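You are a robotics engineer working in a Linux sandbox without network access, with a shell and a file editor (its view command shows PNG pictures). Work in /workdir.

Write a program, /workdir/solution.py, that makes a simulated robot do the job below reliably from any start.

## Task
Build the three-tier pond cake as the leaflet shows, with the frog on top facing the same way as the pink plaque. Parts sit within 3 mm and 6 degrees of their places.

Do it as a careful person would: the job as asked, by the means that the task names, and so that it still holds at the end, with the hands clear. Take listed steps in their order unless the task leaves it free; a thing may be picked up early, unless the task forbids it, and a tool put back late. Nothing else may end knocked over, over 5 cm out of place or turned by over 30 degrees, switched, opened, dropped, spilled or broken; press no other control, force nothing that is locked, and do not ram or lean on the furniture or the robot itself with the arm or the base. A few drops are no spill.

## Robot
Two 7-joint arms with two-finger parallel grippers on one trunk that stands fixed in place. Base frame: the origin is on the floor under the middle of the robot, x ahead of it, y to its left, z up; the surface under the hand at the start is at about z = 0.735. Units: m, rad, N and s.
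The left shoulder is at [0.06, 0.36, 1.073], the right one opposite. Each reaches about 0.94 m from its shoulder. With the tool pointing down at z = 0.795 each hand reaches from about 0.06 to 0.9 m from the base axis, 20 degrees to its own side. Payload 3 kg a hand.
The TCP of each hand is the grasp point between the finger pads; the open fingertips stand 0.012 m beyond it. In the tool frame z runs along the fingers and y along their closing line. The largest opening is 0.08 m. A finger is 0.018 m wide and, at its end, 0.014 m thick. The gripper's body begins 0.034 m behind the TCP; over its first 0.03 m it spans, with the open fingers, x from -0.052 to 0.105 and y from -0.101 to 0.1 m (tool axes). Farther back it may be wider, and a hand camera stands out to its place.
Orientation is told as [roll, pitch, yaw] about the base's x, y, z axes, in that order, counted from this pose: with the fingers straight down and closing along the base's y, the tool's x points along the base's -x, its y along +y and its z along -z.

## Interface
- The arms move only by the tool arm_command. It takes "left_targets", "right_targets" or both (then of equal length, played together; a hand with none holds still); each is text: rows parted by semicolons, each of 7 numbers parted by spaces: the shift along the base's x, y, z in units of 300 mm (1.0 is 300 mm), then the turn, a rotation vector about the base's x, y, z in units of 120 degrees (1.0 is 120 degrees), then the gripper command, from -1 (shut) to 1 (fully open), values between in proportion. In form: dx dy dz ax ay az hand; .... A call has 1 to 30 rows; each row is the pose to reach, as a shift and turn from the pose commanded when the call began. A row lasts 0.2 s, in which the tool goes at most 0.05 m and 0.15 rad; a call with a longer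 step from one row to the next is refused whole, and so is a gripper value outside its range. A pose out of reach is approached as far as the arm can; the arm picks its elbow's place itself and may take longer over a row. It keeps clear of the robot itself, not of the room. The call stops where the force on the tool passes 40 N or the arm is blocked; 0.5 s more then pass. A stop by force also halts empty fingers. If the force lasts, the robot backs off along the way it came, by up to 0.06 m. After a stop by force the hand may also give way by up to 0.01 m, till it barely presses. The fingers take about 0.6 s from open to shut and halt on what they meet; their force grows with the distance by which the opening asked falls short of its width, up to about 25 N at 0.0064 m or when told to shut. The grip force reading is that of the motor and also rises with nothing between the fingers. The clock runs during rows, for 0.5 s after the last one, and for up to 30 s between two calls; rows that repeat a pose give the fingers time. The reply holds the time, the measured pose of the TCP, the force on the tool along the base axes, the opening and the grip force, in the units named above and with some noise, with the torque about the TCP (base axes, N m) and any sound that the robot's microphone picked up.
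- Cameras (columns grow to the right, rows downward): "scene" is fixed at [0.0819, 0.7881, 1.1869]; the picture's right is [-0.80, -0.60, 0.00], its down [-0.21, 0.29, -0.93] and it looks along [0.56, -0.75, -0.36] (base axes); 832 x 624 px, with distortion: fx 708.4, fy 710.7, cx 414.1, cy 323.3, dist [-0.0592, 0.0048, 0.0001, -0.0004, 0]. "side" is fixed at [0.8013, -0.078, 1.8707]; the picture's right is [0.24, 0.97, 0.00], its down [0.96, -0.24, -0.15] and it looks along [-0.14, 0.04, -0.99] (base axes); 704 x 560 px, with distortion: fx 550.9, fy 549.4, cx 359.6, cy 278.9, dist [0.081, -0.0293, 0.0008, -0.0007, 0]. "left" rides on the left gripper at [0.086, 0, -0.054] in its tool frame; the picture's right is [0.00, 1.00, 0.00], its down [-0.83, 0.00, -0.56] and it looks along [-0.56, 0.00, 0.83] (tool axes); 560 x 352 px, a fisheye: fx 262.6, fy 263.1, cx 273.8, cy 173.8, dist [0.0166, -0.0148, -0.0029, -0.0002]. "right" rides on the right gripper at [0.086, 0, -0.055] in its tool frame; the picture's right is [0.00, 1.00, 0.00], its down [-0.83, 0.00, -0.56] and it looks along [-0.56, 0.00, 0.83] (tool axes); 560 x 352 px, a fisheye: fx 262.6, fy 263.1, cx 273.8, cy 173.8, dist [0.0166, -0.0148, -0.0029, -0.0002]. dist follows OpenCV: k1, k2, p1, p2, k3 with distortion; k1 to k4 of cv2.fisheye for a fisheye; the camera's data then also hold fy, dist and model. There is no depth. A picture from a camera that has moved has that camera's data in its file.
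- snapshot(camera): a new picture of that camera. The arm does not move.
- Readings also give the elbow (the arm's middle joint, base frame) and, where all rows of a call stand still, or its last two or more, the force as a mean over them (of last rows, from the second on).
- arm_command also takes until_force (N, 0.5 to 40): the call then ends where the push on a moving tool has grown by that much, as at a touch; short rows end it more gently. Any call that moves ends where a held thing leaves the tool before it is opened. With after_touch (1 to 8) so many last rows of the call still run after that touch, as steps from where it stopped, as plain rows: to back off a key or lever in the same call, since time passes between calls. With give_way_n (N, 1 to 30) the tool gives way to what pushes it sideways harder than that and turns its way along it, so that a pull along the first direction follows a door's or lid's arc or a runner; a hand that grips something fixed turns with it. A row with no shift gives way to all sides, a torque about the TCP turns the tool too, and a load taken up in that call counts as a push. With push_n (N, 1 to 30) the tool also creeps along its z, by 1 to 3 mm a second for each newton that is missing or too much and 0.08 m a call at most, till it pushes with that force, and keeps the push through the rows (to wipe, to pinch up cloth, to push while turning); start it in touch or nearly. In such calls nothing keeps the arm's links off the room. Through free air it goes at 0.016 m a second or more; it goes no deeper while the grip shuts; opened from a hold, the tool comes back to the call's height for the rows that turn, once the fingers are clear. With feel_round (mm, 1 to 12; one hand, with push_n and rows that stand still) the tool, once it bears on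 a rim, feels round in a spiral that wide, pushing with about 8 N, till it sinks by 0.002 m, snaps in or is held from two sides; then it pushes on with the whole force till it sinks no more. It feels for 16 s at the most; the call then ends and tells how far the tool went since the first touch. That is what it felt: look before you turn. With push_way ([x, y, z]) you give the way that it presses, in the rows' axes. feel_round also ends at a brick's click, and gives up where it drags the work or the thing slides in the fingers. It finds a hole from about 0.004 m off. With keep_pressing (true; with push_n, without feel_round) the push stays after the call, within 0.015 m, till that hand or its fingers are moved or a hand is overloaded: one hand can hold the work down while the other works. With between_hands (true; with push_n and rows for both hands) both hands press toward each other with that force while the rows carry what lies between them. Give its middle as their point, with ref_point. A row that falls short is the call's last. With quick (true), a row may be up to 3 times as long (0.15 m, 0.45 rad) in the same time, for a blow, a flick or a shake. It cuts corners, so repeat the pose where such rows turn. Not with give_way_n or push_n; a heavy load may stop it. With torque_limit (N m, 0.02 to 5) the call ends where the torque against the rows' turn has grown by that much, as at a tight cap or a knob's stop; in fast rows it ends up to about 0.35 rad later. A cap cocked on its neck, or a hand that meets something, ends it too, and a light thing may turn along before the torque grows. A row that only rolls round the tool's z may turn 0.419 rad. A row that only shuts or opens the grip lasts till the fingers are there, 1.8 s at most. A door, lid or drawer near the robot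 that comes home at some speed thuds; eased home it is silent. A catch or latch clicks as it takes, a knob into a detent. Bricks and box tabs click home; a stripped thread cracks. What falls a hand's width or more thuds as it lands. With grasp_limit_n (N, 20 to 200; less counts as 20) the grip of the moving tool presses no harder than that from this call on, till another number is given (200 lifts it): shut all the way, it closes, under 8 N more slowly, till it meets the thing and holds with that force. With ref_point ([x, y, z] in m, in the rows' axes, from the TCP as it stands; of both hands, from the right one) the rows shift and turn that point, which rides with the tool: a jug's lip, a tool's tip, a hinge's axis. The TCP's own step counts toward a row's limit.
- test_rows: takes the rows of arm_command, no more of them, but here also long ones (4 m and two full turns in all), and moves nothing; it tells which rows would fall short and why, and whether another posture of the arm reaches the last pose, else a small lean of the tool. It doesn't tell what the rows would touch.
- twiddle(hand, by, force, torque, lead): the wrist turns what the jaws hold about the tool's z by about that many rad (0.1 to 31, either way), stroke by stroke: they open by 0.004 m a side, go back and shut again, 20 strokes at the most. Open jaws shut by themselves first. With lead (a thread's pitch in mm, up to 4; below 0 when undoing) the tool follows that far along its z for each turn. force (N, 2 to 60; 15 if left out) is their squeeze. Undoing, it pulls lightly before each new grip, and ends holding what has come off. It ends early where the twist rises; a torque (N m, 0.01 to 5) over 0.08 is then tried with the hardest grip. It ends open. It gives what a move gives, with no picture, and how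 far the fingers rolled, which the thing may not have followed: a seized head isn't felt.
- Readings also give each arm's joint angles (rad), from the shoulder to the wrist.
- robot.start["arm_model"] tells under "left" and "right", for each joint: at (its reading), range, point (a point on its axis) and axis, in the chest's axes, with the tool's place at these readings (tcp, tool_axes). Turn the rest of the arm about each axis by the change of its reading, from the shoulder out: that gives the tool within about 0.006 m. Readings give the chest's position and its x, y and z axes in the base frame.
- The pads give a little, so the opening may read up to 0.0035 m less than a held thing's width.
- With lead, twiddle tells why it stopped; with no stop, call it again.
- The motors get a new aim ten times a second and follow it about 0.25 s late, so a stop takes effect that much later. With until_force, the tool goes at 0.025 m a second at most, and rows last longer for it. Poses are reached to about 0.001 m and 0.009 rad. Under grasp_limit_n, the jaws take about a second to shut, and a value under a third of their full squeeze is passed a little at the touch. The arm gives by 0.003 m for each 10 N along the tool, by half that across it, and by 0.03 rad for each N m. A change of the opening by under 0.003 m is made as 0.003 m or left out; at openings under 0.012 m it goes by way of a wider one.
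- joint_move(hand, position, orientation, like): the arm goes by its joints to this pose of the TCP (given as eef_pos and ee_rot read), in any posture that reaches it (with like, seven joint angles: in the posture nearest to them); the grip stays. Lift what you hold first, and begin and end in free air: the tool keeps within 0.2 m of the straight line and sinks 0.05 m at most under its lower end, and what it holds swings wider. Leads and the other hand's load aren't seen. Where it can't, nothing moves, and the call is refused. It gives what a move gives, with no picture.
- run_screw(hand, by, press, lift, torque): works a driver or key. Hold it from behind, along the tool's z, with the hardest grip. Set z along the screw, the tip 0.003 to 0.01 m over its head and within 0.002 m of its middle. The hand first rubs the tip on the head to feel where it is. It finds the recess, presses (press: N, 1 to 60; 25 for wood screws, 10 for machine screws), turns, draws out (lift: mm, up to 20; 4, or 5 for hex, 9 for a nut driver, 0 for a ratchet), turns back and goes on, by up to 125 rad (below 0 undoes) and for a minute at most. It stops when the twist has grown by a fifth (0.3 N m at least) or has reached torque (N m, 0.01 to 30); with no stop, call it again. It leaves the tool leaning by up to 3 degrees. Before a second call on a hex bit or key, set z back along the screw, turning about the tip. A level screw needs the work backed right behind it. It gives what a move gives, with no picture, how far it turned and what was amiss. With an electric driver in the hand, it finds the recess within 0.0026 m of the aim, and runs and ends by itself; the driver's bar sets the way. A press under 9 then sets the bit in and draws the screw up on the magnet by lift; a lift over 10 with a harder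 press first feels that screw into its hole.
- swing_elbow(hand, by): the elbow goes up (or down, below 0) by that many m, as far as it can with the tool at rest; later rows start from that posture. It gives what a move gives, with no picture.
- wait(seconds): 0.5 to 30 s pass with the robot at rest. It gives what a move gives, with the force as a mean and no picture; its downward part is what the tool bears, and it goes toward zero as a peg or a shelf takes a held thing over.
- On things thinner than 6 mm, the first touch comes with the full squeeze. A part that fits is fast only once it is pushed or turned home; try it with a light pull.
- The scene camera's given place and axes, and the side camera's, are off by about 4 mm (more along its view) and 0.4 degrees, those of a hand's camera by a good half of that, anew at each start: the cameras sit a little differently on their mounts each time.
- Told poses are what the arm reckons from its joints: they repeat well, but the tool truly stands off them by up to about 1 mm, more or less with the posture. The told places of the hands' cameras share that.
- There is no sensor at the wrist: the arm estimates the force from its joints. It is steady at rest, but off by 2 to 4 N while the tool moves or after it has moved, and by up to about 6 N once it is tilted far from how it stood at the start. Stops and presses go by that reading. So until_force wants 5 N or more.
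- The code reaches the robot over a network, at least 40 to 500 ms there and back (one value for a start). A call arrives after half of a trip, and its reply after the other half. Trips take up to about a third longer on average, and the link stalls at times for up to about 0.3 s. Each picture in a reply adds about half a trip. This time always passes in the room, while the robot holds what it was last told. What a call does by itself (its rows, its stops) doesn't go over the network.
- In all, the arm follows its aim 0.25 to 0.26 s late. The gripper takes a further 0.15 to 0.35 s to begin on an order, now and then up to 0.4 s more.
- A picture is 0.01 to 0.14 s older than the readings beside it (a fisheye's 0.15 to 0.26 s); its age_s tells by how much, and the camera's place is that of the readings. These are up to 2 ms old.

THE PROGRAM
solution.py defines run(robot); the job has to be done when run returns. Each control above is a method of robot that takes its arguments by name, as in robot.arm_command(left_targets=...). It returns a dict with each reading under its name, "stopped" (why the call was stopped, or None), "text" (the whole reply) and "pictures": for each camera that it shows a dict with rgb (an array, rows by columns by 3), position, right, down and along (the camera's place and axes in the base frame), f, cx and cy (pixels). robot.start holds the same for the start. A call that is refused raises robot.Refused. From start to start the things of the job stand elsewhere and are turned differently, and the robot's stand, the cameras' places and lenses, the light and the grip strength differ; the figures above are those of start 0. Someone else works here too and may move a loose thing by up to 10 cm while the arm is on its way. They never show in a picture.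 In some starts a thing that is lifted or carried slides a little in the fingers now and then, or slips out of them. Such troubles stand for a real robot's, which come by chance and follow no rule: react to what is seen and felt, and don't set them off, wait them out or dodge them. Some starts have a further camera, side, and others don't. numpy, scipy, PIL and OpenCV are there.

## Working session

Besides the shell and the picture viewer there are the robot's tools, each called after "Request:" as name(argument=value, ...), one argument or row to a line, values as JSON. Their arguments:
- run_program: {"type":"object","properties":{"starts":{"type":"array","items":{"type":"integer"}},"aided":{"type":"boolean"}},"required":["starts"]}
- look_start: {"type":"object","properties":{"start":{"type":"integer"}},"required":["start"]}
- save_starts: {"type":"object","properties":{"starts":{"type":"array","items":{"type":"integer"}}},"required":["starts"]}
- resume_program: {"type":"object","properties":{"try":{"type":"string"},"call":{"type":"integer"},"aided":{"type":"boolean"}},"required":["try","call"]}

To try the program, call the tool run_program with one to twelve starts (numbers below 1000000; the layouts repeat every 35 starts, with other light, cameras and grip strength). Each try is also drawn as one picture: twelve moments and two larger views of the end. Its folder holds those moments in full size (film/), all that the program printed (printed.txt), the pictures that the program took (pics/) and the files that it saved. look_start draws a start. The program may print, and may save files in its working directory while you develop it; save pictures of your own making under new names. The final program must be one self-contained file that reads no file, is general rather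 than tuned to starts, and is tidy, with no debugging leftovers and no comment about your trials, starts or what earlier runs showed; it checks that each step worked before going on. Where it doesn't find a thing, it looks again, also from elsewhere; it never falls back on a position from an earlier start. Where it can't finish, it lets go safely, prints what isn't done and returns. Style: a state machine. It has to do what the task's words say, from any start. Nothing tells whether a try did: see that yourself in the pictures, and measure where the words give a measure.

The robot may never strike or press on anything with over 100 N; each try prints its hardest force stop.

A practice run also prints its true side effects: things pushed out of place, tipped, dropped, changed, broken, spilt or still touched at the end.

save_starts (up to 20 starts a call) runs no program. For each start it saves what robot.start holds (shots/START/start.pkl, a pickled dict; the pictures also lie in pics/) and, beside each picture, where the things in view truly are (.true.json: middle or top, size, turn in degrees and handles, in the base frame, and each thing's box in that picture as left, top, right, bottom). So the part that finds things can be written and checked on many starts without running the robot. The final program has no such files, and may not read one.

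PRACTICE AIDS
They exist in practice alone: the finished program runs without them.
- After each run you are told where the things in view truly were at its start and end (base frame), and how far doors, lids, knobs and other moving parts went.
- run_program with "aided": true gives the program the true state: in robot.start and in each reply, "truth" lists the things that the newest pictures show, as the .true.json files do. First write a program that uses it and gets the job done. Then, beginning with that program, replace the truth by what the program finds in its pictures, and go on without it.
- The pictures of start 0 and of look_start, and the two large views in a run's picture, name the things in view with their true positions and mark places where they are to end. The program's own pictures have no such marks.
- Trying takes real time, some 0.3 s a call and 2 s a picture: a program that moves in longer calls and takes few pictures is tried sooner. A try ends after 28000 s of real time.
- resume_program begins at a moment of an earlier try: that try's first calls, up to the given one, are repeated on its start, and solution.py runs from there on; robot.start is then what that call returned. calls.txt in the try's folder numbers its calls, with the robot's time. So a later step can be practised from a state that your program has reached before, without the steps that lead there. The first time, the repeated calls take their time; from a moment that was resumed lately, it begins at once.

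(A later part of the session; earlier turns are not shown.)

```bash
cd /workdir; cat src/f_arm.py src/g_world.py
```

```text
# ---------------------------------------------------------------- arms

# An arm is always used with its elbow up. Its six angles are then: the bearing of its plane, the rise of
# the upper arm, the dip of the forearm, and the wrist's roll, bend and twist.
SHOULDERS = {"left": np.array([0.06, 0.36, 1.073]), "right": np.array([0.06, -0.36, 1.073])}
SIDE = {"left": 1, "right": -1}
UPPER_ARM, FOREARM, WRIST_OFFSET, HAND_LENGTH = 0.3266, 0.3928, 0.088, 0.207
UPPER_KINK, FORE_KINK = 14.6 * DEG, 12.1 * DEG
TWIST_RANGE = (-3.48, 1.91)
HAND_TO_TOOL = np.array([[0.0, 0, 1], [0, 1, 0], [-1, 0, 0]])
WIDE = 0.08
Links = namedtuple("Links", "elbow wrist fore_axes flange tool")


def reach_to(hand, wrist):
    """The first three angles that put the wrist there, and its distance from the shoulder."""
    line = wrist - SHOULDERS[hand]
    stretch = np.linalg.norm(line, axis=-1)
    slope = np.arcsin(line[..., 2] / stretch)
    rise, dip = (np.arccos(np.clip((a * a + stretch ** 2 - b * b) / (2 * a * stretch), -1, 1))
                 for a, b in ((UPPER_ARM, FOREARM), (FOREARM, UPPER_ARM)))
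    return np.arctan2(line[..., 1], line[..., 0]), rise + slope, dip - slope, stretch


def angles_for(hand, tools):
    """The arm's angles at these tool frames, and whether it gets there with room to spare."""
    along, across, front = (axis[..., None, :] for axis in np.moveaxis(tools[..., :3, :3] @ HAND_TO_TOOL.T, -1, 0))
    flange = tools[..., None, :3, 3] - HAND_LENGTH * along

    def solve(twist):
        out = front * np.cos(twist)[..., None] - across * np.sin(twist)[..., None]
        hinge = np.cross(out, along)
        bearing, rise, dip, stretch = reach_to(hand, flange - WRIST_OFFSET * out)
        forearm = heading(bearing) * np.cos(dip + FORE_KINK)[..., None] - UP * np.sin(dip + FORE_KINK)[..., None]
        level = heading(bearing + np.pi / 2)
        roll = np.arctan2(dot(np.cross(level, hinge), forearm), dot(level, hinge))
        bend = np.arctan2(dot(forearm, out), dot(forearm, along))
        return np.stack(np.broadcast_arrays(bearing, rise, dip, roll, bend, twist), -1), dot(forearm, hinge), stretch

    twists = SIDE[hand] * np.linspace(*TWIST_RANGE, 28)
    angles, skew, _ = solve(twists)
    roots = (skew[..., 1:] * skew[..., :-1] <= 0) & (angles[..., 1:, 4] > -0.6)
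    best = np.where(roots, abs(angles[..., 1:, 3]), 9).argmin(-1)[..., None]
    before, after = (abs(np.take_along_axis(skew, best + k, -1)) for k in (0, 1))
    angles, _, stretch = solve(twists[best] + (twists[1] - twists[0]) * before / (before + after + 1e-12))
    angles, stretch = angles[..., 0, :], stretch[..., 0]
    roll, bend = abs(angles[..., 3]), angles[..., 4]
    return angles, (roots.any(-1) & (stretch > 0.23) & (stretch < 0.714) & (bend > -0.4) & (bend < 2.8)
                    & (roll < np.where(bend > 0.3, 2.3, 0.5)))


def links_at(hand, angles):
    bearing, rise, dip, roll, bend, twist = np.moveaxis(angles, -1, 0)
    elbow = SHOULDERS[hand] + UPPER_ARM * euler("ZY", bearing, -rise)[..., 0]
    wrist = elbow + FOREARM * euler("ZY", bearing, dip)[..., 0]
    fore_axes = euler("ZYX", bearing, dip + FORE_KINK, roll)
    flange = wrist + WRIST_OFFSET * (fore_axes @ euler("Y", bend))[..., 2]
    axes = fore_axes @ euler("YX", bend, -twist) @ HAND_TO_TOOL
    return Links(elbow, wrist, fore_axes, flange, frame(flange + HAND_LENGTH * axes[..., 2], axes))


def joints_of(hand, angles):
    """The robot's seven joint angles for the arm's six."""
    bearing, rise, dip, roll, bend, twist = angles
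    side = SIDE[hand]
    return [float(q) for q in (-side * bearing, np.pi / 2 - rise - UPPER_KINK, 0, rise + dip + UPPER_KINK + FORE_KINK,
                               -side * roll, bend, side * twist)]


class Arm:
    """An arm with its gripper and its camera."""

    def __init__(self, robot, hand):
        self.robot, self.hand = robot, hand
        self.asked = WIDE
        self.mount = np.eye(4)
        self._read(robot.start)
        self.tool_from_camera = np.linalg.inv(told_pose(robot.start["pictures"][hand])) @ self.tool

    def _read(self, reply):
        roll, pitch, yaw = reply[f"{self.hand}_ee_rot"]
        self.tool = frame(reply[f"{self.hand}_eef_pos"], tool_axes(yaw, -pitch, roll))
        self.opening = reply[f"{self.hand}_opening"]
        self.stopped = reply.get("stopped")
        self.still = True

    def _way(self, tool):
        return tool[:3, 3] - self.tool[:3, 3], Rotation.from_matrix(tool[:3, :3] @ self.tool[:3, :3].T).as_rotvec()

    def at(self, tool, shift, angle):
        way = self._way(tool)
        return np.linalg.norm(way[0]) < shift and np.linalg.norm(way[1]) < angle

    def _rows(self, tool, step=0.04, rest=1, **options):
        """Moves straight to the tool frame; False where the robot stopped on the way."""
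        shift, vector = self._way(tool)
        count = min(int(max(np.linalg.norm(shift) / step, np.linalg.norm(vector) / 0.12)) + 1, 30 - rest)
        way, jaws = np.r_[shift / 0.3, vector / (120 * DEG)], np.clip(self.asked / 0.04 - 1, -1, 1)
        rows = (np.r_[way * min(k / count, 1), jaws] for k in range(1, count + rest + 1))
        text = ";".join(" ".join(f"{number:.5f}" for number in row) for row in rows)
        self._read(self.robot.arm_command(**{f"{self.hand}_targets": text}, **options))
        return not self.stopped

    def _check(self, tool):
        if self.stopped or not self.at(tool, 0.008, 0.06):
            raise Trouble(f"the {self.hand} arm did not get there: {self.stopped or 'it fell short'}")

    def go(self, tool, step=0.04):
        """Moves straight through free air."""
        if not self.at(tool, 0.001, 0.01):
            self._rows(tool, step)
            self._check(tool)

    def swing(self, first, last):
        """Moves its joints evenly from the first angles to the last, in pieces that the robot accepts."""
        tools = links_at(self.hand, np.linspace(first, last, 15)).tool
        path = tools[:, :3, 3]
        if min(path[0, 2], path[-1, 2]) - path[:, 2].min() > 0.03 or abs(path - np.linspace(path[0], path[-1], 15)).max() > 0.12:
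            self.swing(first, (first + last) / 2)
            self.swing((first + last) / 2, last)
        elif not self.at(tools[-1], 0.002, 0.02):
            self.jump(last)

    def jump(self, angles):
        """Moves through free air by its joints."""
        tool = links_at(self.hand, angles).tool
        orientation = Rotation.from_matrix(tool[:3, :3] @ tool_axes(0, 0)).as_euler("xyz")
        self._read(self.robot.joint_move(hand=self.hand, position=tool[:3, 3].tolist(), orientation=orientation.tolist(),
                                         like=joints_of(self.hand, angles)))
        self.still = False
        self._check(tool)

    def settle(self, tool):
        """Moves straight to the tool frame as exactly as it can."""
        for _ in range(3):
            if not self.at(tool, 0.4 * MM, 0.008) and not self._rows(tool, 0.02):
                break
        self._check(tool)

    def feel_to(self, tool, force, step):
        """Moves gently toward the tool frame; False where it met something first."""
        return self._rows(tool, step, rest=0, until_force=force)

    def set_jaws(self, opening):
        self.asked = opening
        self._rows(self.tool, rest=2, grasp_limit_n=20)

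    def look(self):
        if not self.still:
            self._read(self.robot.wait(seconds=0.5))
        picture = self.robot.snapshot(camera=self.hand)["pictures"][self.hand]
        self.tool = told_pose(picture) @ self.tool_from_camera
        return View(picture, self.hand, self.tool, self.opening, self.mount)


# ---------------------------------------------------------------- what stands where

CELL = 2 * MM
MAP_CORNER, MAP_SIZE = np.array([0.1, -0.8]), (560, 800)

# The table's top and the furniture round it, as seen from the racks, which are screwed to the table.
TABLE_X, TABLE_Y = (-0.235, 0.335), (-0.28, 0.77)
WALL_HEIGHT, SHELF_HEIGHT, TROLLEY_HEIGHT = 3.0, 0.29, 0.1
SEATED_SHIFT, SEATED_TURN = 2.8 * MM, 4 * DEG


class Terrain:
    """How high things stand over each spot."""

    def __init__(self, heights, things=()):
        self.spread = {0: heights.copy()}
        for thing in things:
            points = apply(thing.pose, thing.kind.shape.skin)
            np.maximum.at(self.spread[0], self._cells(points), points[:, 2].astype(np.float32))

    @staticmethod
    def _cells(points):
        return tuple(np.clip(((points[..., k] - MAP_CORNER[k]) / CELL).astype(int), 0, MAP_SIZE[k] - 1) for k in (0, 1))

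    def with_things(self, things):
        return Terrain(self.spread[0], things)

    def top(self, points, radius=CELL):
        """The greatest height within the radius of each point."""
        steps = int(np.ceil(radius / CELL))
        if steps not in self.spread:
            squares = int(np.ceil(steps * 0.41))
            wider = cv2.dilate(self.spread[0], None, iterations=squares)
            self.spread[steps] = cv2.dilate(wider, cv2.getStructuringElement(cv2.MORPH_CROSS, (3, 3)),
                                            iterations=steps - squares)
        return self.spread[steps][self._cells(points)]

    def under(self, points, radius, height):
        """For each set of points, whether all within the radius lies at least this far under them."""
        return (points[..., 2] - self.top(points, radius) > height).all(-1)

    @cached_property
    def low(self):
        """The terrain without the wall."""
        return Terrain(np.where(self.spread[0] < WALL_HEIGHT, self.spread[0], np.float32(TABLE_Z)))


def map_points(stride=1):
    x, y = ((np.arange(0, size, stride) + 0.5) * CELL + corner for size, corner in zip(MAP_SIZE, MAP_CORNER))
    return grid(x, y, [TABLE_Z])[:, :, 0]


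def peaks(heat, points, apart, least):
    """The points at the heat's peaks, the highest first."""
    heat = heat.copy()
    while heat.max() > least:
        point = points.reshape(-1, 3)[heat.argmax()]
        heat[np.linalg.norm(points[..., :2] - point[:2], axis=-1) < apart] = 0
        yield point


def resting_freedoms(thing, spread=3 * MM):
    """How a thing that rests on a level surface may differ from its pose."""
    turns = [pivot(axis, thing.middle, 8 * DEG) for axis in (UP, thing.pose[:3, 2])[:1 + thing.lying]]
    return slides([spread, spread, 0.02 * MM]) + turns


def spins(kind, step):
    return np.arange(0, kind.repeat - 1e-6, step) if kind.repeat else np.zeros(1)


def resting_poses(kind, point):
    """For each way in which a part can rest on a level surface, its poses with its middle over this point."""
    middle = np.mean(kind.body)
    ways = [(0, middle, [0]), (90, kind.width / 2, np.arange(0, 360, 15)), (180, kind.body[1] - middle, [0])]
    for lean, height, yaws in ways[:3 if kind.topples else 1]:
        turns = spins(kind, (15 if len(yaws) == 1 else 45 if kind.keyed else 90) * DEG)
        axes = [euler("ZYZ", yaw * DEG, lean * DEG, spin) for yaw in yaws for spin in turns]
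        yield [frame(point + UP * height - a[:, 2] * middle, a) for a in axes]


def at_rest(part):
    """The part as it comes to rest on the table when it is let go just over it."""
    poses = [pose for way in resting_poses(part.kind, np.r_[part.middle[:2], TABLE_Z]) for pose in way]
    return Thing(part.kind, max(poses, key=lambda pose: (pose[:3, :3] * part.pose[:3, :3]).sum(0) @ (1, 1, 50)))


def alike(part, other, shift, angle):
    """Whether two poses of a part agree as far as gripping and seating it goes."""
    columns = [0, 2] if part.kind.keyed else [2]
    return (np.linalg.norm(part.middle - other.middle) < shift
            and (part.pose[:3, columns] * other.pose[:3, columns]).sum(0).min() > np.cos(angle))


def best_spin(views, kind, pose, shifts):
    """The pose turned about its own axis, and shifted, to where it fits best."""
    turned = [pose @ standing(0, 0, 0, spin) for spin in spins(kind, 9 * DEG)]
    return search(views, kind.shape, turned, shifts, 1.0)[0][1]


def in_sight(view, points, cover):
    seen = view.shows(points)
    for thing in cover:
        seen &= ~thing.hides(view.eye, points)
    return seen


def colour_share(view, part, cover):
    """How much of what the view shows of a part has its colour."""
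    points = apply(part.pose, part.kind.shape.hull)
    found = view.sample(view.colour(part.kind.colour), view.project(points[in_sight(view, points, cover)]))
    return found.sum() / (len(found) + 1e-6)


def find_fixture(views, kind, around, yaws, reach):
    """A large thing whose foot is within this reach of a point; None where the views don't show it."""
    poses = [standing(*(around + shift)[:2], TABLE_Z, yaw) for shift in square(reach, 0.05) for yaw in yaws]
    matches = []
    for _, pose in search(views, kind.shape, poses, square(0.025, 0.004), 2.0, rough=False)[:3]:
        pose = refine(views, kind.shape, pose, resting_freedoms(Thing(kind, pose), 0.005), reaches=(5, 4, 3, 2, 1.5, 1))
        matches.append(judge(views, kind.shape, pose, blur=2.0))
    best = max(matches, key=lambda match: match.quality)
    return Thing(kind, best.pose) if best.quality > kind.least else None


def find_cake(views):
    """The large cake, as far as views from afar tell how it stands."""
    points = map_points(4) + UP * 0.07
    teal = sum(view.sample(view.colour(CAKE.colour), view.project(points)) for view in views)
    teal = ndimage.uniform_filter(teal, 19)
    return find_fixture(views, CAKE, points.reshape(-1, 3)[teal.argmax()], np.arange(0, 360, 15) * DEG, 0)


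def turn_cake(views, pose):
    """The cake's pose by the pattern of its holes, which tells where its front with the plaque is."""
    def fits(yaw):
        return [search([view], CAKE.shape, [standing(*pose[:3, 3], yaw)], square(0.014, 0.002), 1.5, rough=False)[0]
                for view in views]

    best = max((fits(yaw) for yaw in np.arange(0, 360, 4) * DEG), key=lambda found: sum(score for score, _ in found))
    return np.median([found for _, found in best], 0)


def find_in_hand(view, part, firm, cover):
    """Where a held part is. It has its known pose, at least in the firm direction, unless it has clearly slid."""
    kind, tcp, axes = part.kind, view.tool[:3, 3], view.tool[:3, :3]
    spin = pivot(part.pose[:3, 2], part.middle, 4 * DEG)
    snug = (slides([0.7 * MM, 0.7 * MM, 0.1 * MM], np.c_[np.cross(axes[:, 1], firm), axes[:, 1], firm])
            + pivots([0.3 * DEG, 0.6 * DEG, 0.3 * DEG], tcp, axes) + [spin])
    loose = slides([3 * MM, 0.7 * MM, 3 * MM], axes) + pivots([0.5 * DEG, 6 * DEG, 0.5 * DEG], tcp, axes) + [spin]
    leaned = [motion([pivot(axes[:, 1], tcp, DEG)], [lean]) @ part.pose for lean in range(-20, 21, 5)]
    slid = search([view], kind.shape, leaned, square(0.012, 1 * MM, axes.T[::2]), 1.2, rough=False)[0][1]
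    same, moved = (judge([view], kind.shape, refine([view], kind.shape, pose, freedoms, cover), cover)
                   for pose, freedoms in ((part.pose, snug), (slid, loose)))
    return moved if moved.quality > 1.15 * same.quality + 0.05 else same


class World:
    """What the pictures have shown so far."""

    def __init__(self, cake, racks, leaflet):
        self.cake, self.racks, self.leaflet = cake, racks, leaflet
        self.parts = []
        self.seats = [Seat(step, kind, carrier, standing(x * MM, y * MM, foot * MM))
                      for step, kind, carrier, places, foot in STEPS for x, y in places]
        self._furnish()

    def _furnish(self):
        x, y = self.on_table(map_points())
        self.furniture = Terrain(np.float32(TABLE_Z + np.select(
            [y < TABLE_Y[0], x > TABLE_X[1], y > TABLE_Y[1] + 0.03], [WALL_HEIGHT, SHELF_HEIGHT, TROLLEY_HEIGHT])))

    def refit_fixtures(self, views):
        for thing in (self.racks, self.leaflet):
            thing.pose = refine(views, thing.kind.shape, thing.pose, resting_freedoms(thing), [self.cake], (4, 3, 2, 1.5, 1))
        self._furnish()

    def on_table(self, points):
        return np.moveaxis(apply(np.linalg.inv(self.racks.pose), points)[..., :2], -1, 0)

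    def over_table(self, points, margin):
        x, y = self.on_table(points)
        return (x > TABLE_X[0] + margin) & (x < TABLE_X[1] - margin) & (y > TABLE_Y[0] + margin) & (y < TABLE_Y[1] - margin)

    def raster(self, rows, columns):
        """Points on the floor all over the table in front of the leaflet, in a winding order."""
        x, y = ((np.arange(count) + 0.5) / count * (last - first) + first
                for count, (first, last) in ((rows, (TABLE_X[0], TABLE_X[1] - 0.05)), (columns, TABLE_Y)))
        points = apply(self.racks.pose, grid(y, x, [0])[:, :, 0][..., [1, 0, 2]])
        points[1::2] = points[1::2, ::-1]
        points[..., 2] = self.floor().top(points)
        return points.reshape(-1, 3)[self.terrain().top(points).ravel() < points[..., 2].ravel() + 0.07]

    def things(self, but=()):
        return [thing for thing in [self.cake, self.racks, self.leaflet] + self.parts if thing not in but]

    def terrain(self, but=()):
        return self.furniture.with_things(self.things(but))

    def terrain_unseen(self):
        """The terrain if the missing parts may stand anywhere."""
        tallest = max((kind.shape.hull[:, 2].max() + 6 * MM for kind in PARTS if self.missing(kind)), default=0)
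        return Terrain(np.maximum(self.terrain().spread[0], np.float32(TABLE_Z + tallest)))

    def floor(self):
        """The surfaces on which a loose part may rest."""
        return self.furniture.with_things([self.racks, self.cake] + [part for part in self.parts if part.kind is MIDDLE_TIER])

    def seated(self):
        return [seat.part for seat in self.seats if seat.part]

    def loose(self, kind):
        return [part for part in self.parts if part.kind is kind and part not in self.seated()]

    def missing(self, kind):
        return sum(seat.kind is kind for seat in self.seats) - sum(part.kind is kind for part in self.parts)

    def seat_pose(self, seat):
        return self.cake.pose @ seat.place

    def in_seat(self, seat, pose):
        """The right pose in a seat that is nearest to the given one."""
        right = self.seat_pose(seat)
        spin = yaw_of(np.linalg.inv(right) @ pose)
        return right @ standing(0, 0, 0, round(spin / seat.kind.repeat) * seat.kind.repeat if seat.kind.keyed else spin)

    def carrier(self, seat):
        return next((thing for thing in [self.cake] + self.seated() if thing.kind is seat.carrier), None)

    def open_seats(self):
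        """The seats of the first step that isn't done, once all parts that sit right have been counted in."""
        for seat in self.seats:
            for part in self.loose(seat.kind) if self.carrier(seat) else ():
                right = Thing(seat.kind, self.in_seat(seat, part.pose))
                if not seat.part and alike(part, right, SEATED_SHIFT, SEATED_TURN):
                    seat.part, part.pose = part, right.pose
        empty = [seat for seat in self.seats if not seat.part]
        return [seat for seat in empty if seat.step == empty[0].step]

    def forget(self, part):
        self.parts.remove(part)
        for seat in self.seats:
            if seat.part is part:
                seat.part = None

    def shows(self, view, thing):
        """Whether the view would show enough of the thing to tell if it is there."""
        return judge([view], thing.kind.shape, thing.pose, self.things(but=[thing])).shown > 0.3

    def confirm(self, view, part, reach):
        """Where the view shows a part that should be within this reach of its known pose."""
        kind, cover = part.kind, self.things(but=[part])
        turned = [part.pose @ standing(0, 0, 0, spin) for spin in spins(kind, 15 * DEG)]
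        pose = search([view], kind.shape, turned, square(reach, 1 * MM), 1.2)[0][1]
        pose = best_spin([view], kind, pose, square(1.5 * MM, 0.75 * MM))
        return judge([view], kind.shape, refine([view], kind.shape, pose, resting_freedoms(Thing(kind, pose)), cover), cover)

    def refit_cake(self, view, carrier):
        """Moves the cake, with all that sits on it, to where the view shows this carrier; False if it isn't there."""
        shape, cover = carrier.kind.shape, self.things(but=[carrier])
        if judge([view], shape, carrier.pose, cover).shown < 0.15:
            return True
        freedoms = slides([1 * MM, 1 * MM, 0.2 * MM]) + [pivot(UP, carrier.middle, 0.3 * DEG)]
        starts = carrier.pose, search([view], shape, [carrier.pose], square(5 * MM, 1 * MM), 1.2, rough=False)[0][1]
        near, far = (judge([view], shape, refine([view], shape, pose, freedoms, cover), cover) for pose in starts)
        match = far if far.quality > near.quality + 0.1 else near
        if match.quality < carrier.kind.least / 2:
            return False
        change = match.pose @ np.linalg.inv(carrier.pose)
        for thing in [self.cake] + self.seated():
            thing.pose = at_height(change @ thing.pose, thing.pose[2, 3])
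        return True

    def _unexplained(self, view):
        """A mask of the pixels that show no known thing, but for the bare tops of the racks and the cake."""
        mask = view.valid.copy()

        def fill(pose, points, value):
            cv2.fillConvexPoly(mask, cv2.convexHull(np.round(view.project(apply(pose, points))).astype(np.int32)), value)

        fill(self.cake.pose, CAKE.shape.hull, 0)
        fill(self.cake.pose, circle(36)[0] * 0.104 + UP * 0.07, 1)
        for thing in (self.cake, self.racks):
            for pixel in Trace(view, thing.kind.shape, thing.pose).pixels:
                cv2.circle(mask, np.round(pixel).astype(int), 4, 0, -1)
        for thing in [self.leaflet] + self.parts:
            fill(thing.pose, thing.kind.shape.hull, 0)
        return mask * view.valid

    def spots(self, views, kind):
        """The places on the floor where the views show something new of a part's colour, the likeliest first."""
        points = map_points(2)
        points[..., 2] = self.floor().top(points)
        usable = self.over_table(points, 0.005) & (points[..., 2] < TABLE_Z + 0.2)
        lifted = points[usable] + UP * (0.025 if kind.topples and kind is not BULRUSH else 0.8 * kind.grip)
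        total, weights = 0, 0.1
        for view in views:
            free, pixels = self._unexplained(view), view.project(lifted)
            cue = view.colour(kind.colour) * (3 * view.busy if kind.colour == "white" else 1)
            weight = view.sample(free, pixels) * (0.25 / np.linalg.norm(lifted - view.eye, axis=-1)) ** 4
            total, weights = total + weight * view.sample(cue, pixels), weights + weight
        heat = np.zeros(usable.shape)
        heat[usable] = total / weights
        heat = ndimage.gaussian_filter(heat, max(kind.width, 0.02) / (8 * CELL)) * usable
        return list(itertools.islice(peaks(heat, points, max(0.025, 0.6 * kind.width), 0.06), 25))

    def clear_views(self, views, spot, distance):
        """The views that show the room over a spot from within this distance, the nearest first."""
        room = spot + UP * 0.02 + square(0.014, 0.014)
        near = sorted(views, key=lambda view: np.linalg.norm(view.eye - spot))
        return [view for view in near if np.linalg.norm(view.eye - spot - UP * 0.02) < distance
                and in_sight(view, room, [self.cake, self.leaflet] + self.parts).mean() > 0.8]

    def taken(self, spot):
        return any(gap(part.middle, spot) < part.kind.width / 2 + 0.004 and abs(part.middle[2] - spot[2]) < 0.06
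                   for part in self.parts)

    def holes(self, kind):
        """The poses of a part in the racks' holes and in the free seats."""
        tops = np.c_[np.r_[RACK_HOLES, PILLAR_RACK_HOLES], np.full(16, RACK_HEIGHT)] * MM
        in_racks = [frame(top - UP * kind.pin) for top in apply(self.racks.pose, tops) if kind.body[0] >= kind.pin]
        return in_racks + [self.seat_pose(seat) for seat in self.seats if seat.kind is kind and not seat.part]

    def identify(self, view, kind, spot, but=()):
        """The best match for a part of this kind near a spot, however it rests."""
        floor, cover, shape = self.floor(), self.things(but), kind.shape
        in_holes = [pose for pose in self.holes(kind) if gap(pose[:3, 3], spot) < 0.04]
        poses, reach = list(in_holes), 0.012 + kind.width / 4 + 0.02 * (not kind.topples)
        shifts = square(reach, max(np.linalg.norm(view.eye - spot) / 120, reach / 16))
        for z in {TABLE_Z, round(float(spot[2]), 3)}:
            for way in resting_poses(kind, np.r_[spot[:2], z]):
                poses += [pose for _, pose in search([view], shape, way, shifts, 1.2)[:2 + len(way) // 20]]
        best = Match(None, 0, 0)
        for index, pose in enumerate(poses):
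            pose = best_spin([view], kind, pose, square(2 * MM, 1 * MM))
            part = Thing(kind, refine([view], shape, pose, resting_freedoms(Thing(kind, pose)), cover))
            match = judge([view], shape, part.pose, cover)
            in_hole = index < len(in_holes) and gap(part.pose[:3, 3], in_holes[index][:3, 3]) < 4 * MM
            match = match._replace(quality=match.quality * (1.1 if in_hole else 1 if part.upright else 0.92))
            if (match.shown > 0.4 and match.quality > best.quality and (in_hole or rests_on(floor, part))
                    and colour_share(view, part, cover) > 0.4
                    and not any(overlap(part, other) for other in self.parts if other not in but)):
                best = match
        return best


def rests_on(floor, part):
    """Whether the part neither floats over the floor nor is sunk in it."""
    points = apply(part.pose, part.kind.shape.hull)
    over = points[:, 2] - floor.top(points)
    return over.min() < 5 * MM and np.mean(over < -4 * MM) < 0.15


def overlap(part, other):
    """Whether the two would take up the same room."""
    middle, radius = part.kind.shape.ball
    points = apply(other.pose, other.kind.shape.hull)
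    return np.linalg.norm(points - apply(part.pose, middle[None]), axis=1).min() < 0.4 * min(radius, part.kind.width)
```

```bash
cd /workdir; cat src/h_plan.py
```

```text
# ---------------------------------------------------------------- room to move

# The hand in its tool frame.
FINGER = Shape([block((-9, 9), (0, 14), (-6, 12)), block((-10, 10), (4, 20), (-16, -6)),
                block((-11, 11), (8, 26), (-34, -16))]).surface(5 * MM)
PALM = Shape([block((-22, 22), (-102, 102), (-110, -34)), block((-52, -22), (-25, 25), (-82, -43)),
              block((75, 112), (-15, 15), (-82, -50)), block((22, 80), (-8, 8), (-105, -65))]).surface(9 * MM)
CUFF = Shape([drum(50, -170, -105), block((-25, 25), (-95, 95), (-170, -105))]).surface(18 * MM)
CAMERA = np.array([0.086, 0, -0.054])
CAMERA_SIGHT = np.array([-np.sin(22 * DEG), 0, np.cos(22 * DEG)])
TRUNK_X = 0.2
PARKED = {"left": frame((0.38, 0.50, 1.12), tool_axes(0, 0)), "right": frame((0.40, -0.36, 1.12), tool_axes(0, 0))}
OTHER = dict(zip(HANDS, HANDS[::-1]))
BALL_RADII = np.array([0.06, 0.065, 0.06, 0.05, 0.065, 0.065, 0.13])


def fingers(opening):
    one = FINGER + (0, opening / 2, 0)
    return np.r_[one, one * (1, -1, 1)]


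def arm_balls(hand, links):
    """The middles of the balls that cover an arm from its wrist to its elbow."""
    along, outward = links.fore_axes[..., 0], SIDE[hand] * links.fore_axes[..., 1]
    return np.stack([links.flange, links.wrist, links.wrist + 0.07 * outward, links.wrist + 0.06 * outward - 0.12 * along,
                     (2 * links.wrist + links.elbow) / 3, (links.wrist + 2 * links.elbow) / 3, links.elbow], -2)


def outer_points(hand, links):
    """Points along the whole of an arm and its hand."""
    return np.concatenate([arm_balls(hand, links), apply(links.tool, grid([0.02], [-0.07, 0.07], [-0.06])[0, :, 0])], -2)


def blocked_sight(terrain, eyes, point):
    """From which of these eyes something stands in the way to the point."""
    line = point + np.linspace(0.1, 0.9, 24)[:, None] * (eyes[..., None, :] - point)
    return (line[..., 2] < terrain.top(line)).any(-1)


class Space:
    """The room that an arm has while the other is parked. Only the fingers may come near the target."""

    def __init__(self, hand, terrain, target=None):
        self.hand, self.others = hand, terrain
        self.terrain = terrain.with_things([target]) if target else terrain
        other = OTHER[hand]
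        self.parked = outer_points(other, links_at(other, angles_for(other, PARKED[other])[0]))

    def _arm_clear(self, angles):
        links = links_at(self.hand, angles)
        balls = arm_balls(self.hand, links)
        clear = (balls[:, :3, 0] > TRUNK_X).all(1)
        for ball, radius in zip(balls.swapaxes(0, 1), BALL_RADII):
            clear &= ball[:, 2] - radius > self.terrain.top(ball, radius + 0.02)
        apart = np.linalg.norm(outer_points(self.hand, links)[:, :, None] - self.parked, axis=-1)
        return clear & (apart.min((1, 2)) > 0.17)

    def hand_clear(self, tools, opening, beside=0.0):
        """Which of the tool frames leave the hand its least gaps to all things, and so much more beside them."""
        clear = np.ones(len(tools), bool)
        for terrain, points, radius, height in ((self.others, fingers(opening), 2 * MM, 1.2 * MM),
                                                (self.terrain, CUFF, 14 * MM, 8 * MM), (self.terrain, PALM, 6 * MM, 3 * MM)):
            clear[clear] = terrain.under(apply(tools[clear], points), radius + beside, height)
        return clear

    def rate(self, tools, opening, watched=None):
        """How awkward each tool frame is for working at the watched point; infinite where it won't do."""
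        angles, fit = angles_for(self.hand, tools)
        if fit.any():
            fit[fit] = self._arm_clear(angles[fit])
            fit[fit] = self.hand_clear(tools[fit], opening)
        costs = np.full(len(tools), np.inf)
        if fit.any():
            tools, angles = tools[fit], angles[fit]
            raised, reached = angles_for(self.hand, shifted(tools, UP * 0.12))
            reached &= (abs(raised - angles).max(1) < 0.9) & self._arm_clear(raised)
            _, rise, dip, roll, bend, twist = angles.T
            posture = (0.2 * abs(roll) + 0.05 * abs(twist) + 0.5 * (bend < 0.5) + 3 * np.maximum(0.7 - rise - dip, 0)
                       + 4 * np.maximum(-SIDE[self.hand] * tools[:, 1, 3] - 0.1, 0))
            cramped = sum(cost * ~self.hand_clear(tools, opening, beside * MM) for beside, cost in ((2, 1.5), (6, 0.4), (12, 0.4)))
            eyes = apply(tools, CAMERA[None])[:, 0] + UP * HOVER
            blind = 0 if watched is None else 2 * blocked_sight(self.others, eyes, watched)
            costs[fit] = np.where(reached, posture + cramped + blind, np.inf)
        return costs

    def passable(self, first, last, opening, load):
        """Whether the arm's joints may go straight from the first angles to the last, with these points in the hand."""
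        angles = np.linspace(first, last, int(abs(last - first).max() / 0.05) + 3)
        tools = links_at(self.hand, angles).tool
        return (self._arm_clear(angles).all() and self.hand_clear(tools, opening).all()
                and self.terrain.low.under(apply(tools, np.r_[load, fingers(opening), PALM]), 18 * MM, 15 * MM).all())

    def route(self, start, goal, opening, load):
        """The arm's angles along a way from over the start to over the goal."""
        for bends in ((0, 0), (0, 1), (1, 0), (1, 1), (2, 2)):
            for rise in (0, 0.03, 0.06, 0.1, 0.14, 0.19, 0.25, 0.32):
                level = min(start[2, 3], goal[2, 3]) + rise
                ends = [at_height(end, max(end[2, 3], level)) for end in (start, goal)]
                ways = [self._inward(end)[:bend + 1] for end, bend in zip(ends, bends)]
                angles, reached = angles_for(self.hand, np.array(ways[0] + ways[1][:2][::-1]))
                if reached[1:].all() and all(self.passable(*leg, opening, load) for leg in zip(angles, angles[1:])):
                    return ends, angles
        raise Trouble(f"there is no free way for the {self.hand} arm")

    def _inward(self, tool):
        """The tool frame, one that is drawn toward the middle of the arm's range, and that middle."""
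        middle = frame((0.5, SIDE[self.hand] * 0.22, 1.08), tool_axes(0, 0))
        return [tool, shifted(tool, 0.12 * unit((middle - tool)[:3, 3] * (1, 1, 0))), middle]


# ---------------------------------------------------------------- plans

YAWS = np.arange(24) * 15 * DEG
SPINS = frame(rotation=euler("Z", YAWS))
TILTS = np.array([0, -12, 12, -24, 22, 29, -36, 36, -44, -50]) * DEG
HOVER = 0.045
GRIP_PLAY = 0.012


@dataclass
class Move:
    """Taking a part with the tool at one frame and letting it go at another: at a seat, or on the table."""
    cost: float
    hand: str
    part: Thing
    pick: np.ndarray
    place: np.ndarray
    opening: float
    seat: Seat = None


def tilt_cost(tilt):
    return abs(tilt) * (1.5 if tilt > 0 else 1.0)


def picks(space, part, skews=(0,)):
    """For each tilt of the tool, its frames round the part, their costs and the opening. A skew grips a lying part askew."""
    kind, axis = part.kind, part.pose[:3, 2]
    for tilt, skew in itertools.product(TILTS, skews if part.lying else (0,)):
        length = kind.body[1]
        point = part.pose[:3, 3] + axis * (length / 2 if abs(skew) > 1 else kind.grip)
        tips = 0.012 * np.cos(tilt) + 0.009 * abs(np.sin(tilt))
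        point[2] = max(point[2], space.others.top(part.middle) + tips + 2 * MM)
        opening = GRIP_PLAY + (length if abs(skew) > 1 else kind.width + (length - kind.body[0]) * abs(np.sin(skew)))
        for yaws in np.arctan2(axis[1], axis[0]) + skew + np.array([[0], [np.pi]]) if part.lying else [yaw_of(part.pose) + YAWS]:
            tools = frame(point, tool_axes(yaws, tilt))
            costs = space.rate(tools, opening, part.middle + UP * kind.width / 2) + tilt_cost(tilt) + 2 * abs(skew)
            if opening <= WIDE and np.isfinite(costs).any():
                yield tools, costs, opening


def follow(tool, planned, part):
    """The tool frame moved along with a part from its planned pose to its present one."""
    column = 2 if part.lying else 0
    before, after = (np.arctan2(thing.pose[1, column], thing.pose[0, column]) for thing in (planned, part))
    rotation = turn(UP * (after - before) * (part.lying or part.kind.keyed))
    return frame(part.middle + rotation @ (tool[:3, 3] - planned.middle), rotation @ tool[:3, :3])


def centred(grip, kind):
    """A part's pose in the tool's frame once the jaws have pushed its axis into their middle plane."""
    axis, point = grip[:3, 2], grip[:3, 3] + kind.grip * grip[:3, 2]
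    rotation = turn(np.cross(axis, unit(axis * (1, 0, 1)))) @ grip[:3, :3]
    return frame(point * (1, 0, 1) - kind.grip * rotation[:, 2], rotation)


def seat_places(space, seat, goal, hold):
    """The tool's frames, and their costs, that put a part held like this into its seat, for each turn of it."""
    tools = goal @ SPINS @ hold
    return tools, space.rate(tools, seat.kind.width + GRIP_PLAY, goal[:3, 3] + UP * (seat.kind.pin + 4 * MM))


def allowed_turns(kind):
    """Which of the 24 turns of a part leave it right for its seat."""
    return np.cos(2 * np.pi * YAWS / kind.repeat) > 0.9999 if kind.keyed else np.ones(len(YAWS), bool)


class Planner:
    """Chooses grips, places and viewpoints. The luck in its choices keeps it from repeating a plan that has failed."""

    def __init__(self, world, arms, luck=0.0, seed=0):
        self.world, self.arms, self.luck, self.random = world, arms, luck, np.random.default_rng(seed)

    def _spaces(self, part, but):
        terrain = self.world.terrain(but=[but])
        return [Space(hand, terrain, part) for hand in HANDS]

    def _extra(self, hand, shape):
        return self.luck * self.random.random(shape) + 0.2 * self.arms[hand].at(PARKED[hand], 0.01, 0.1)

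    def direct(self, part, seats, stands_for=None):
        """For each of these seats to which the part can go straight, the best move."""
        best = {}
        for space in self._spaces(part, stands_for or part):
            for tools, costs, opening in picks(space, part):
                hold = np.linalg.inv(part.pose) @ tools[0]
                allowed = allowed_turns(part.kind)[np.arange(len(YAWS)) - np.arange(len(tools))[:, None]]
                for seat in seats:
                    least = best[seat].cost if seat in best else np.inf
                    if hold[2, 2] < -0.35 and costs.min() < least:
                        places, place_costs = seat_places(space, seat, self.world.seat_pose(seat), hold)
                        total = np.where(allowed, costs[:, None] + place_costs + self._extra(space.hand, allowed.shape), np.inf)
                        pick, place = np.unravel_index(total.argmin(), total.shape)
                        if total[pick, place] < least:
                            best[seat] = Move(total[pick, place], space.hand, part, tools[pick], places[place], opening, seat)
        return best

    def free_spots(self, part):
        """The roomiest spots of the table."""
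        points = map_points(2)
        bare = self.world.terrain(but=[part]).top(points) < TABLE_Z + 1 * MM
        room = ndimage.distance_transform_edt(bare) * 2 * CELL
        handy = np.minimum(room, 0.13) - 0.1 * np.hypot(points[..., 0] - 0.55, abs(points[..., 1]) - 0.25)
        usable = self.world.over_table(points, 0.04 + part.kind.width / 2) & (room > 0.02 + part.kind.width / 2)
        return list(itertools.islice(peaks((handy + 1) * usable, points, 0.09, 0), 6))

    def set_downs(self, space, part, tool, opening, spots):
        """Ways to put a part, held by the tool at this frame, on the table: cost, tool frame and the part as it will rest."""
        kind, grip = part.kind, np.linalg.inv(tool) @ part.pose
        now = np.arcsin(np.clip(-tool[2, 0], -1, 1))
        for spot, tilt in itertools.product(spots, np.r_[now, TILTS[abs(TILTS - now) > 1]]):
            tools = frame(rotation=tool_axes(YAWS[::2], tilt))
            pose = tools[0] @ grip
            if 0.27 < abs(pose[2, 2]) < 0.99 or not kind.topples and pose[2, 2] < 0.99:
                continue
            low = min(apply(pose, kind.shape.hull)[:, 2].min() + kind.fringe * (abs(pose[2, 2]) < 0.5),
                      apply(tools[0], fingers(opening))[:, 2].min() - 2 * MM)
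            middles = apply(tools @ grip, UP[None] * np.mean(kind.body))[:, 0]
            tools = shifted(tools, spot - middles * (1, 1, 0) - UP * low)
            costs = space.rate(tools, opening, spot + UP * 0.02) + tilt_cost(tilt)
            for index in np.argsort(costs)[:np.isfinite(costs).sum()]:
                yield costs[index], tools[index], at_rest(Thing(kind, tools[index] @ grip))

    def _table_moves(self, part):
        """Moves that put the part on a free spot, each with the part as it will rest there."""
        spots = self.free_spots(part)
        options = [(costs.min(), space, tools[costs.argmin()], opening) for space in self._spaces(part, part)
                   for tools, costs, opening in picks(space, part, np.array([0, 25, -25, 90]) * DEG)]
        options.sort(key=lambda option: option[0] + self._extra(option[1].hand, ()))
        for pick_cost, space, pick, opening in options:
            for cost, place, rested in self.set_downs(Space(space.hand, space.others), part, pick, opening, spots):
                yield Move(pick_cost + cost, space.hand, part, pick, place, opening), rested

    def by_the_table(self, part, seats):
        """A move to the table from where the part can go straight to a seat, or None."""
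        tried, found = [], []
        for move, rested in self._table_moves(part):
            upside_down = not rested.upright and not rested.lying
            if not upside_down and not any(alike(rested, other, 0.02, 25 * DEG) for other in tried):
                tried.append(rested)
                onward = [other.cost for other in self.direct(rested, seats, stands_for=part).values()]
                found += [(move.cost + min(onward) + rested.upright, move)] if onward else []
            if len(found) > 3 or len(tried) > 40:
                break
        return min(found, key=lambda item: item[0])[1] if found else None

    def aside(self, part):
        """A move of the part to a free spot elsewhere, or None."""
        return next((move for move, rested in self._table_moves(part) if gap(rested.middle, part.middle) > 0.06), None)

    def _shared_out(self, parts, seats):
        """The direct moves with which most of the parts get a seat each, at the least cost."""
        options = [self.direct(part, [seat for seat in seats if seat.kind is part.kind]) for part in parts]
        costs = [[moves[seat].cost if seat in moves else 100 for seat in seats] for moves in options]
        return [options[row][seats[column]] for row, column in zip(*linear_sum_assignment(costs)) if costs[row][column] < 100]

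    def next_move(self, seats):
        """A move toward filling one of these seats. The hardest go first, while the cake has most room."""
        parts = [part for kind in PARTS if any(seat.kind is kind for seat in seats) for part in self.world.loose(kind)]
        moves = self._shared_out(parts, seats)
        stuck = [part for part in parts if all(move.part is not part for move in moves)]
        for part in stuck:
            if not (part.upright and moves) and (move := self.by_the_table(part, [s for s in seats if s.kind is part.kind])):
                return move
        if moves:
            return max(moves, key=lambda move: move.cost + 5 * (not move.part.upright) - 4 * self._extra(move.hand, ()))
        others = [other for kind in PARTS for other in self.world.loose(kind) if other not in parts]
        near = [other for other in others if any(gap(other.middle, part.middle) < 0.15 for part in parts)]
        near.sort(key=lambda other: min(gap(other.middle, part.middle) for part in parts))
        return next(filter(None, map(self.aside, parts + near)), None)

    def viewpoint(self, point, distance, terrain, sights, hands=HANDS, yaw=None):
        """The hand and the tool frame from which to look at a point from about this distance, or None."""
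        yaws, tilts, farther = grid(YAWS, np.array([0, -15, 15, 28]) * DEG, [1, 1.15, 1.3]).reshape(-1, 3).T
        axes = tool_axes(yaws, tilts)
        eyes = point - (distance * farther)[:, None] * (axes @ CAMERA_SIGHT)
        tools, best = frame(eyes - axes @ CAMERA, axes), (np.inf, None)
        hidden = np.any([blocked_sight(sights, eyes, point + shift) for shift in square(0.01, 0.01)[::2]], 0)
        for hand in hands:
            turned = abs(wrap(yaws - (yaw_of(self.arms[hand].tool) + np.pi if yaw is None else yaw)))
            costs = (abs(tilts) * 2 + (farther - 1) * 5 + turned * (0.2 if yaw is None else 1.5) + 3 * self._extra(hand, len(tools))
                     + np.where(hidden, np.inf, 0) + 4 * max(-SIDE[hand] * point[1], 0))
            space = Space(hand, terrain)
            for some in np.array_split(np.argsort(costs), 8):
                if costs[some[0]] < best[0]:
                    total = costs[some] + space.rate(tools[some], WIDE)
                    best = min(best, (total.min(), (hand, tools[some[total.argmin()]])), key=lambda item: item[0])
        return best[1]
```

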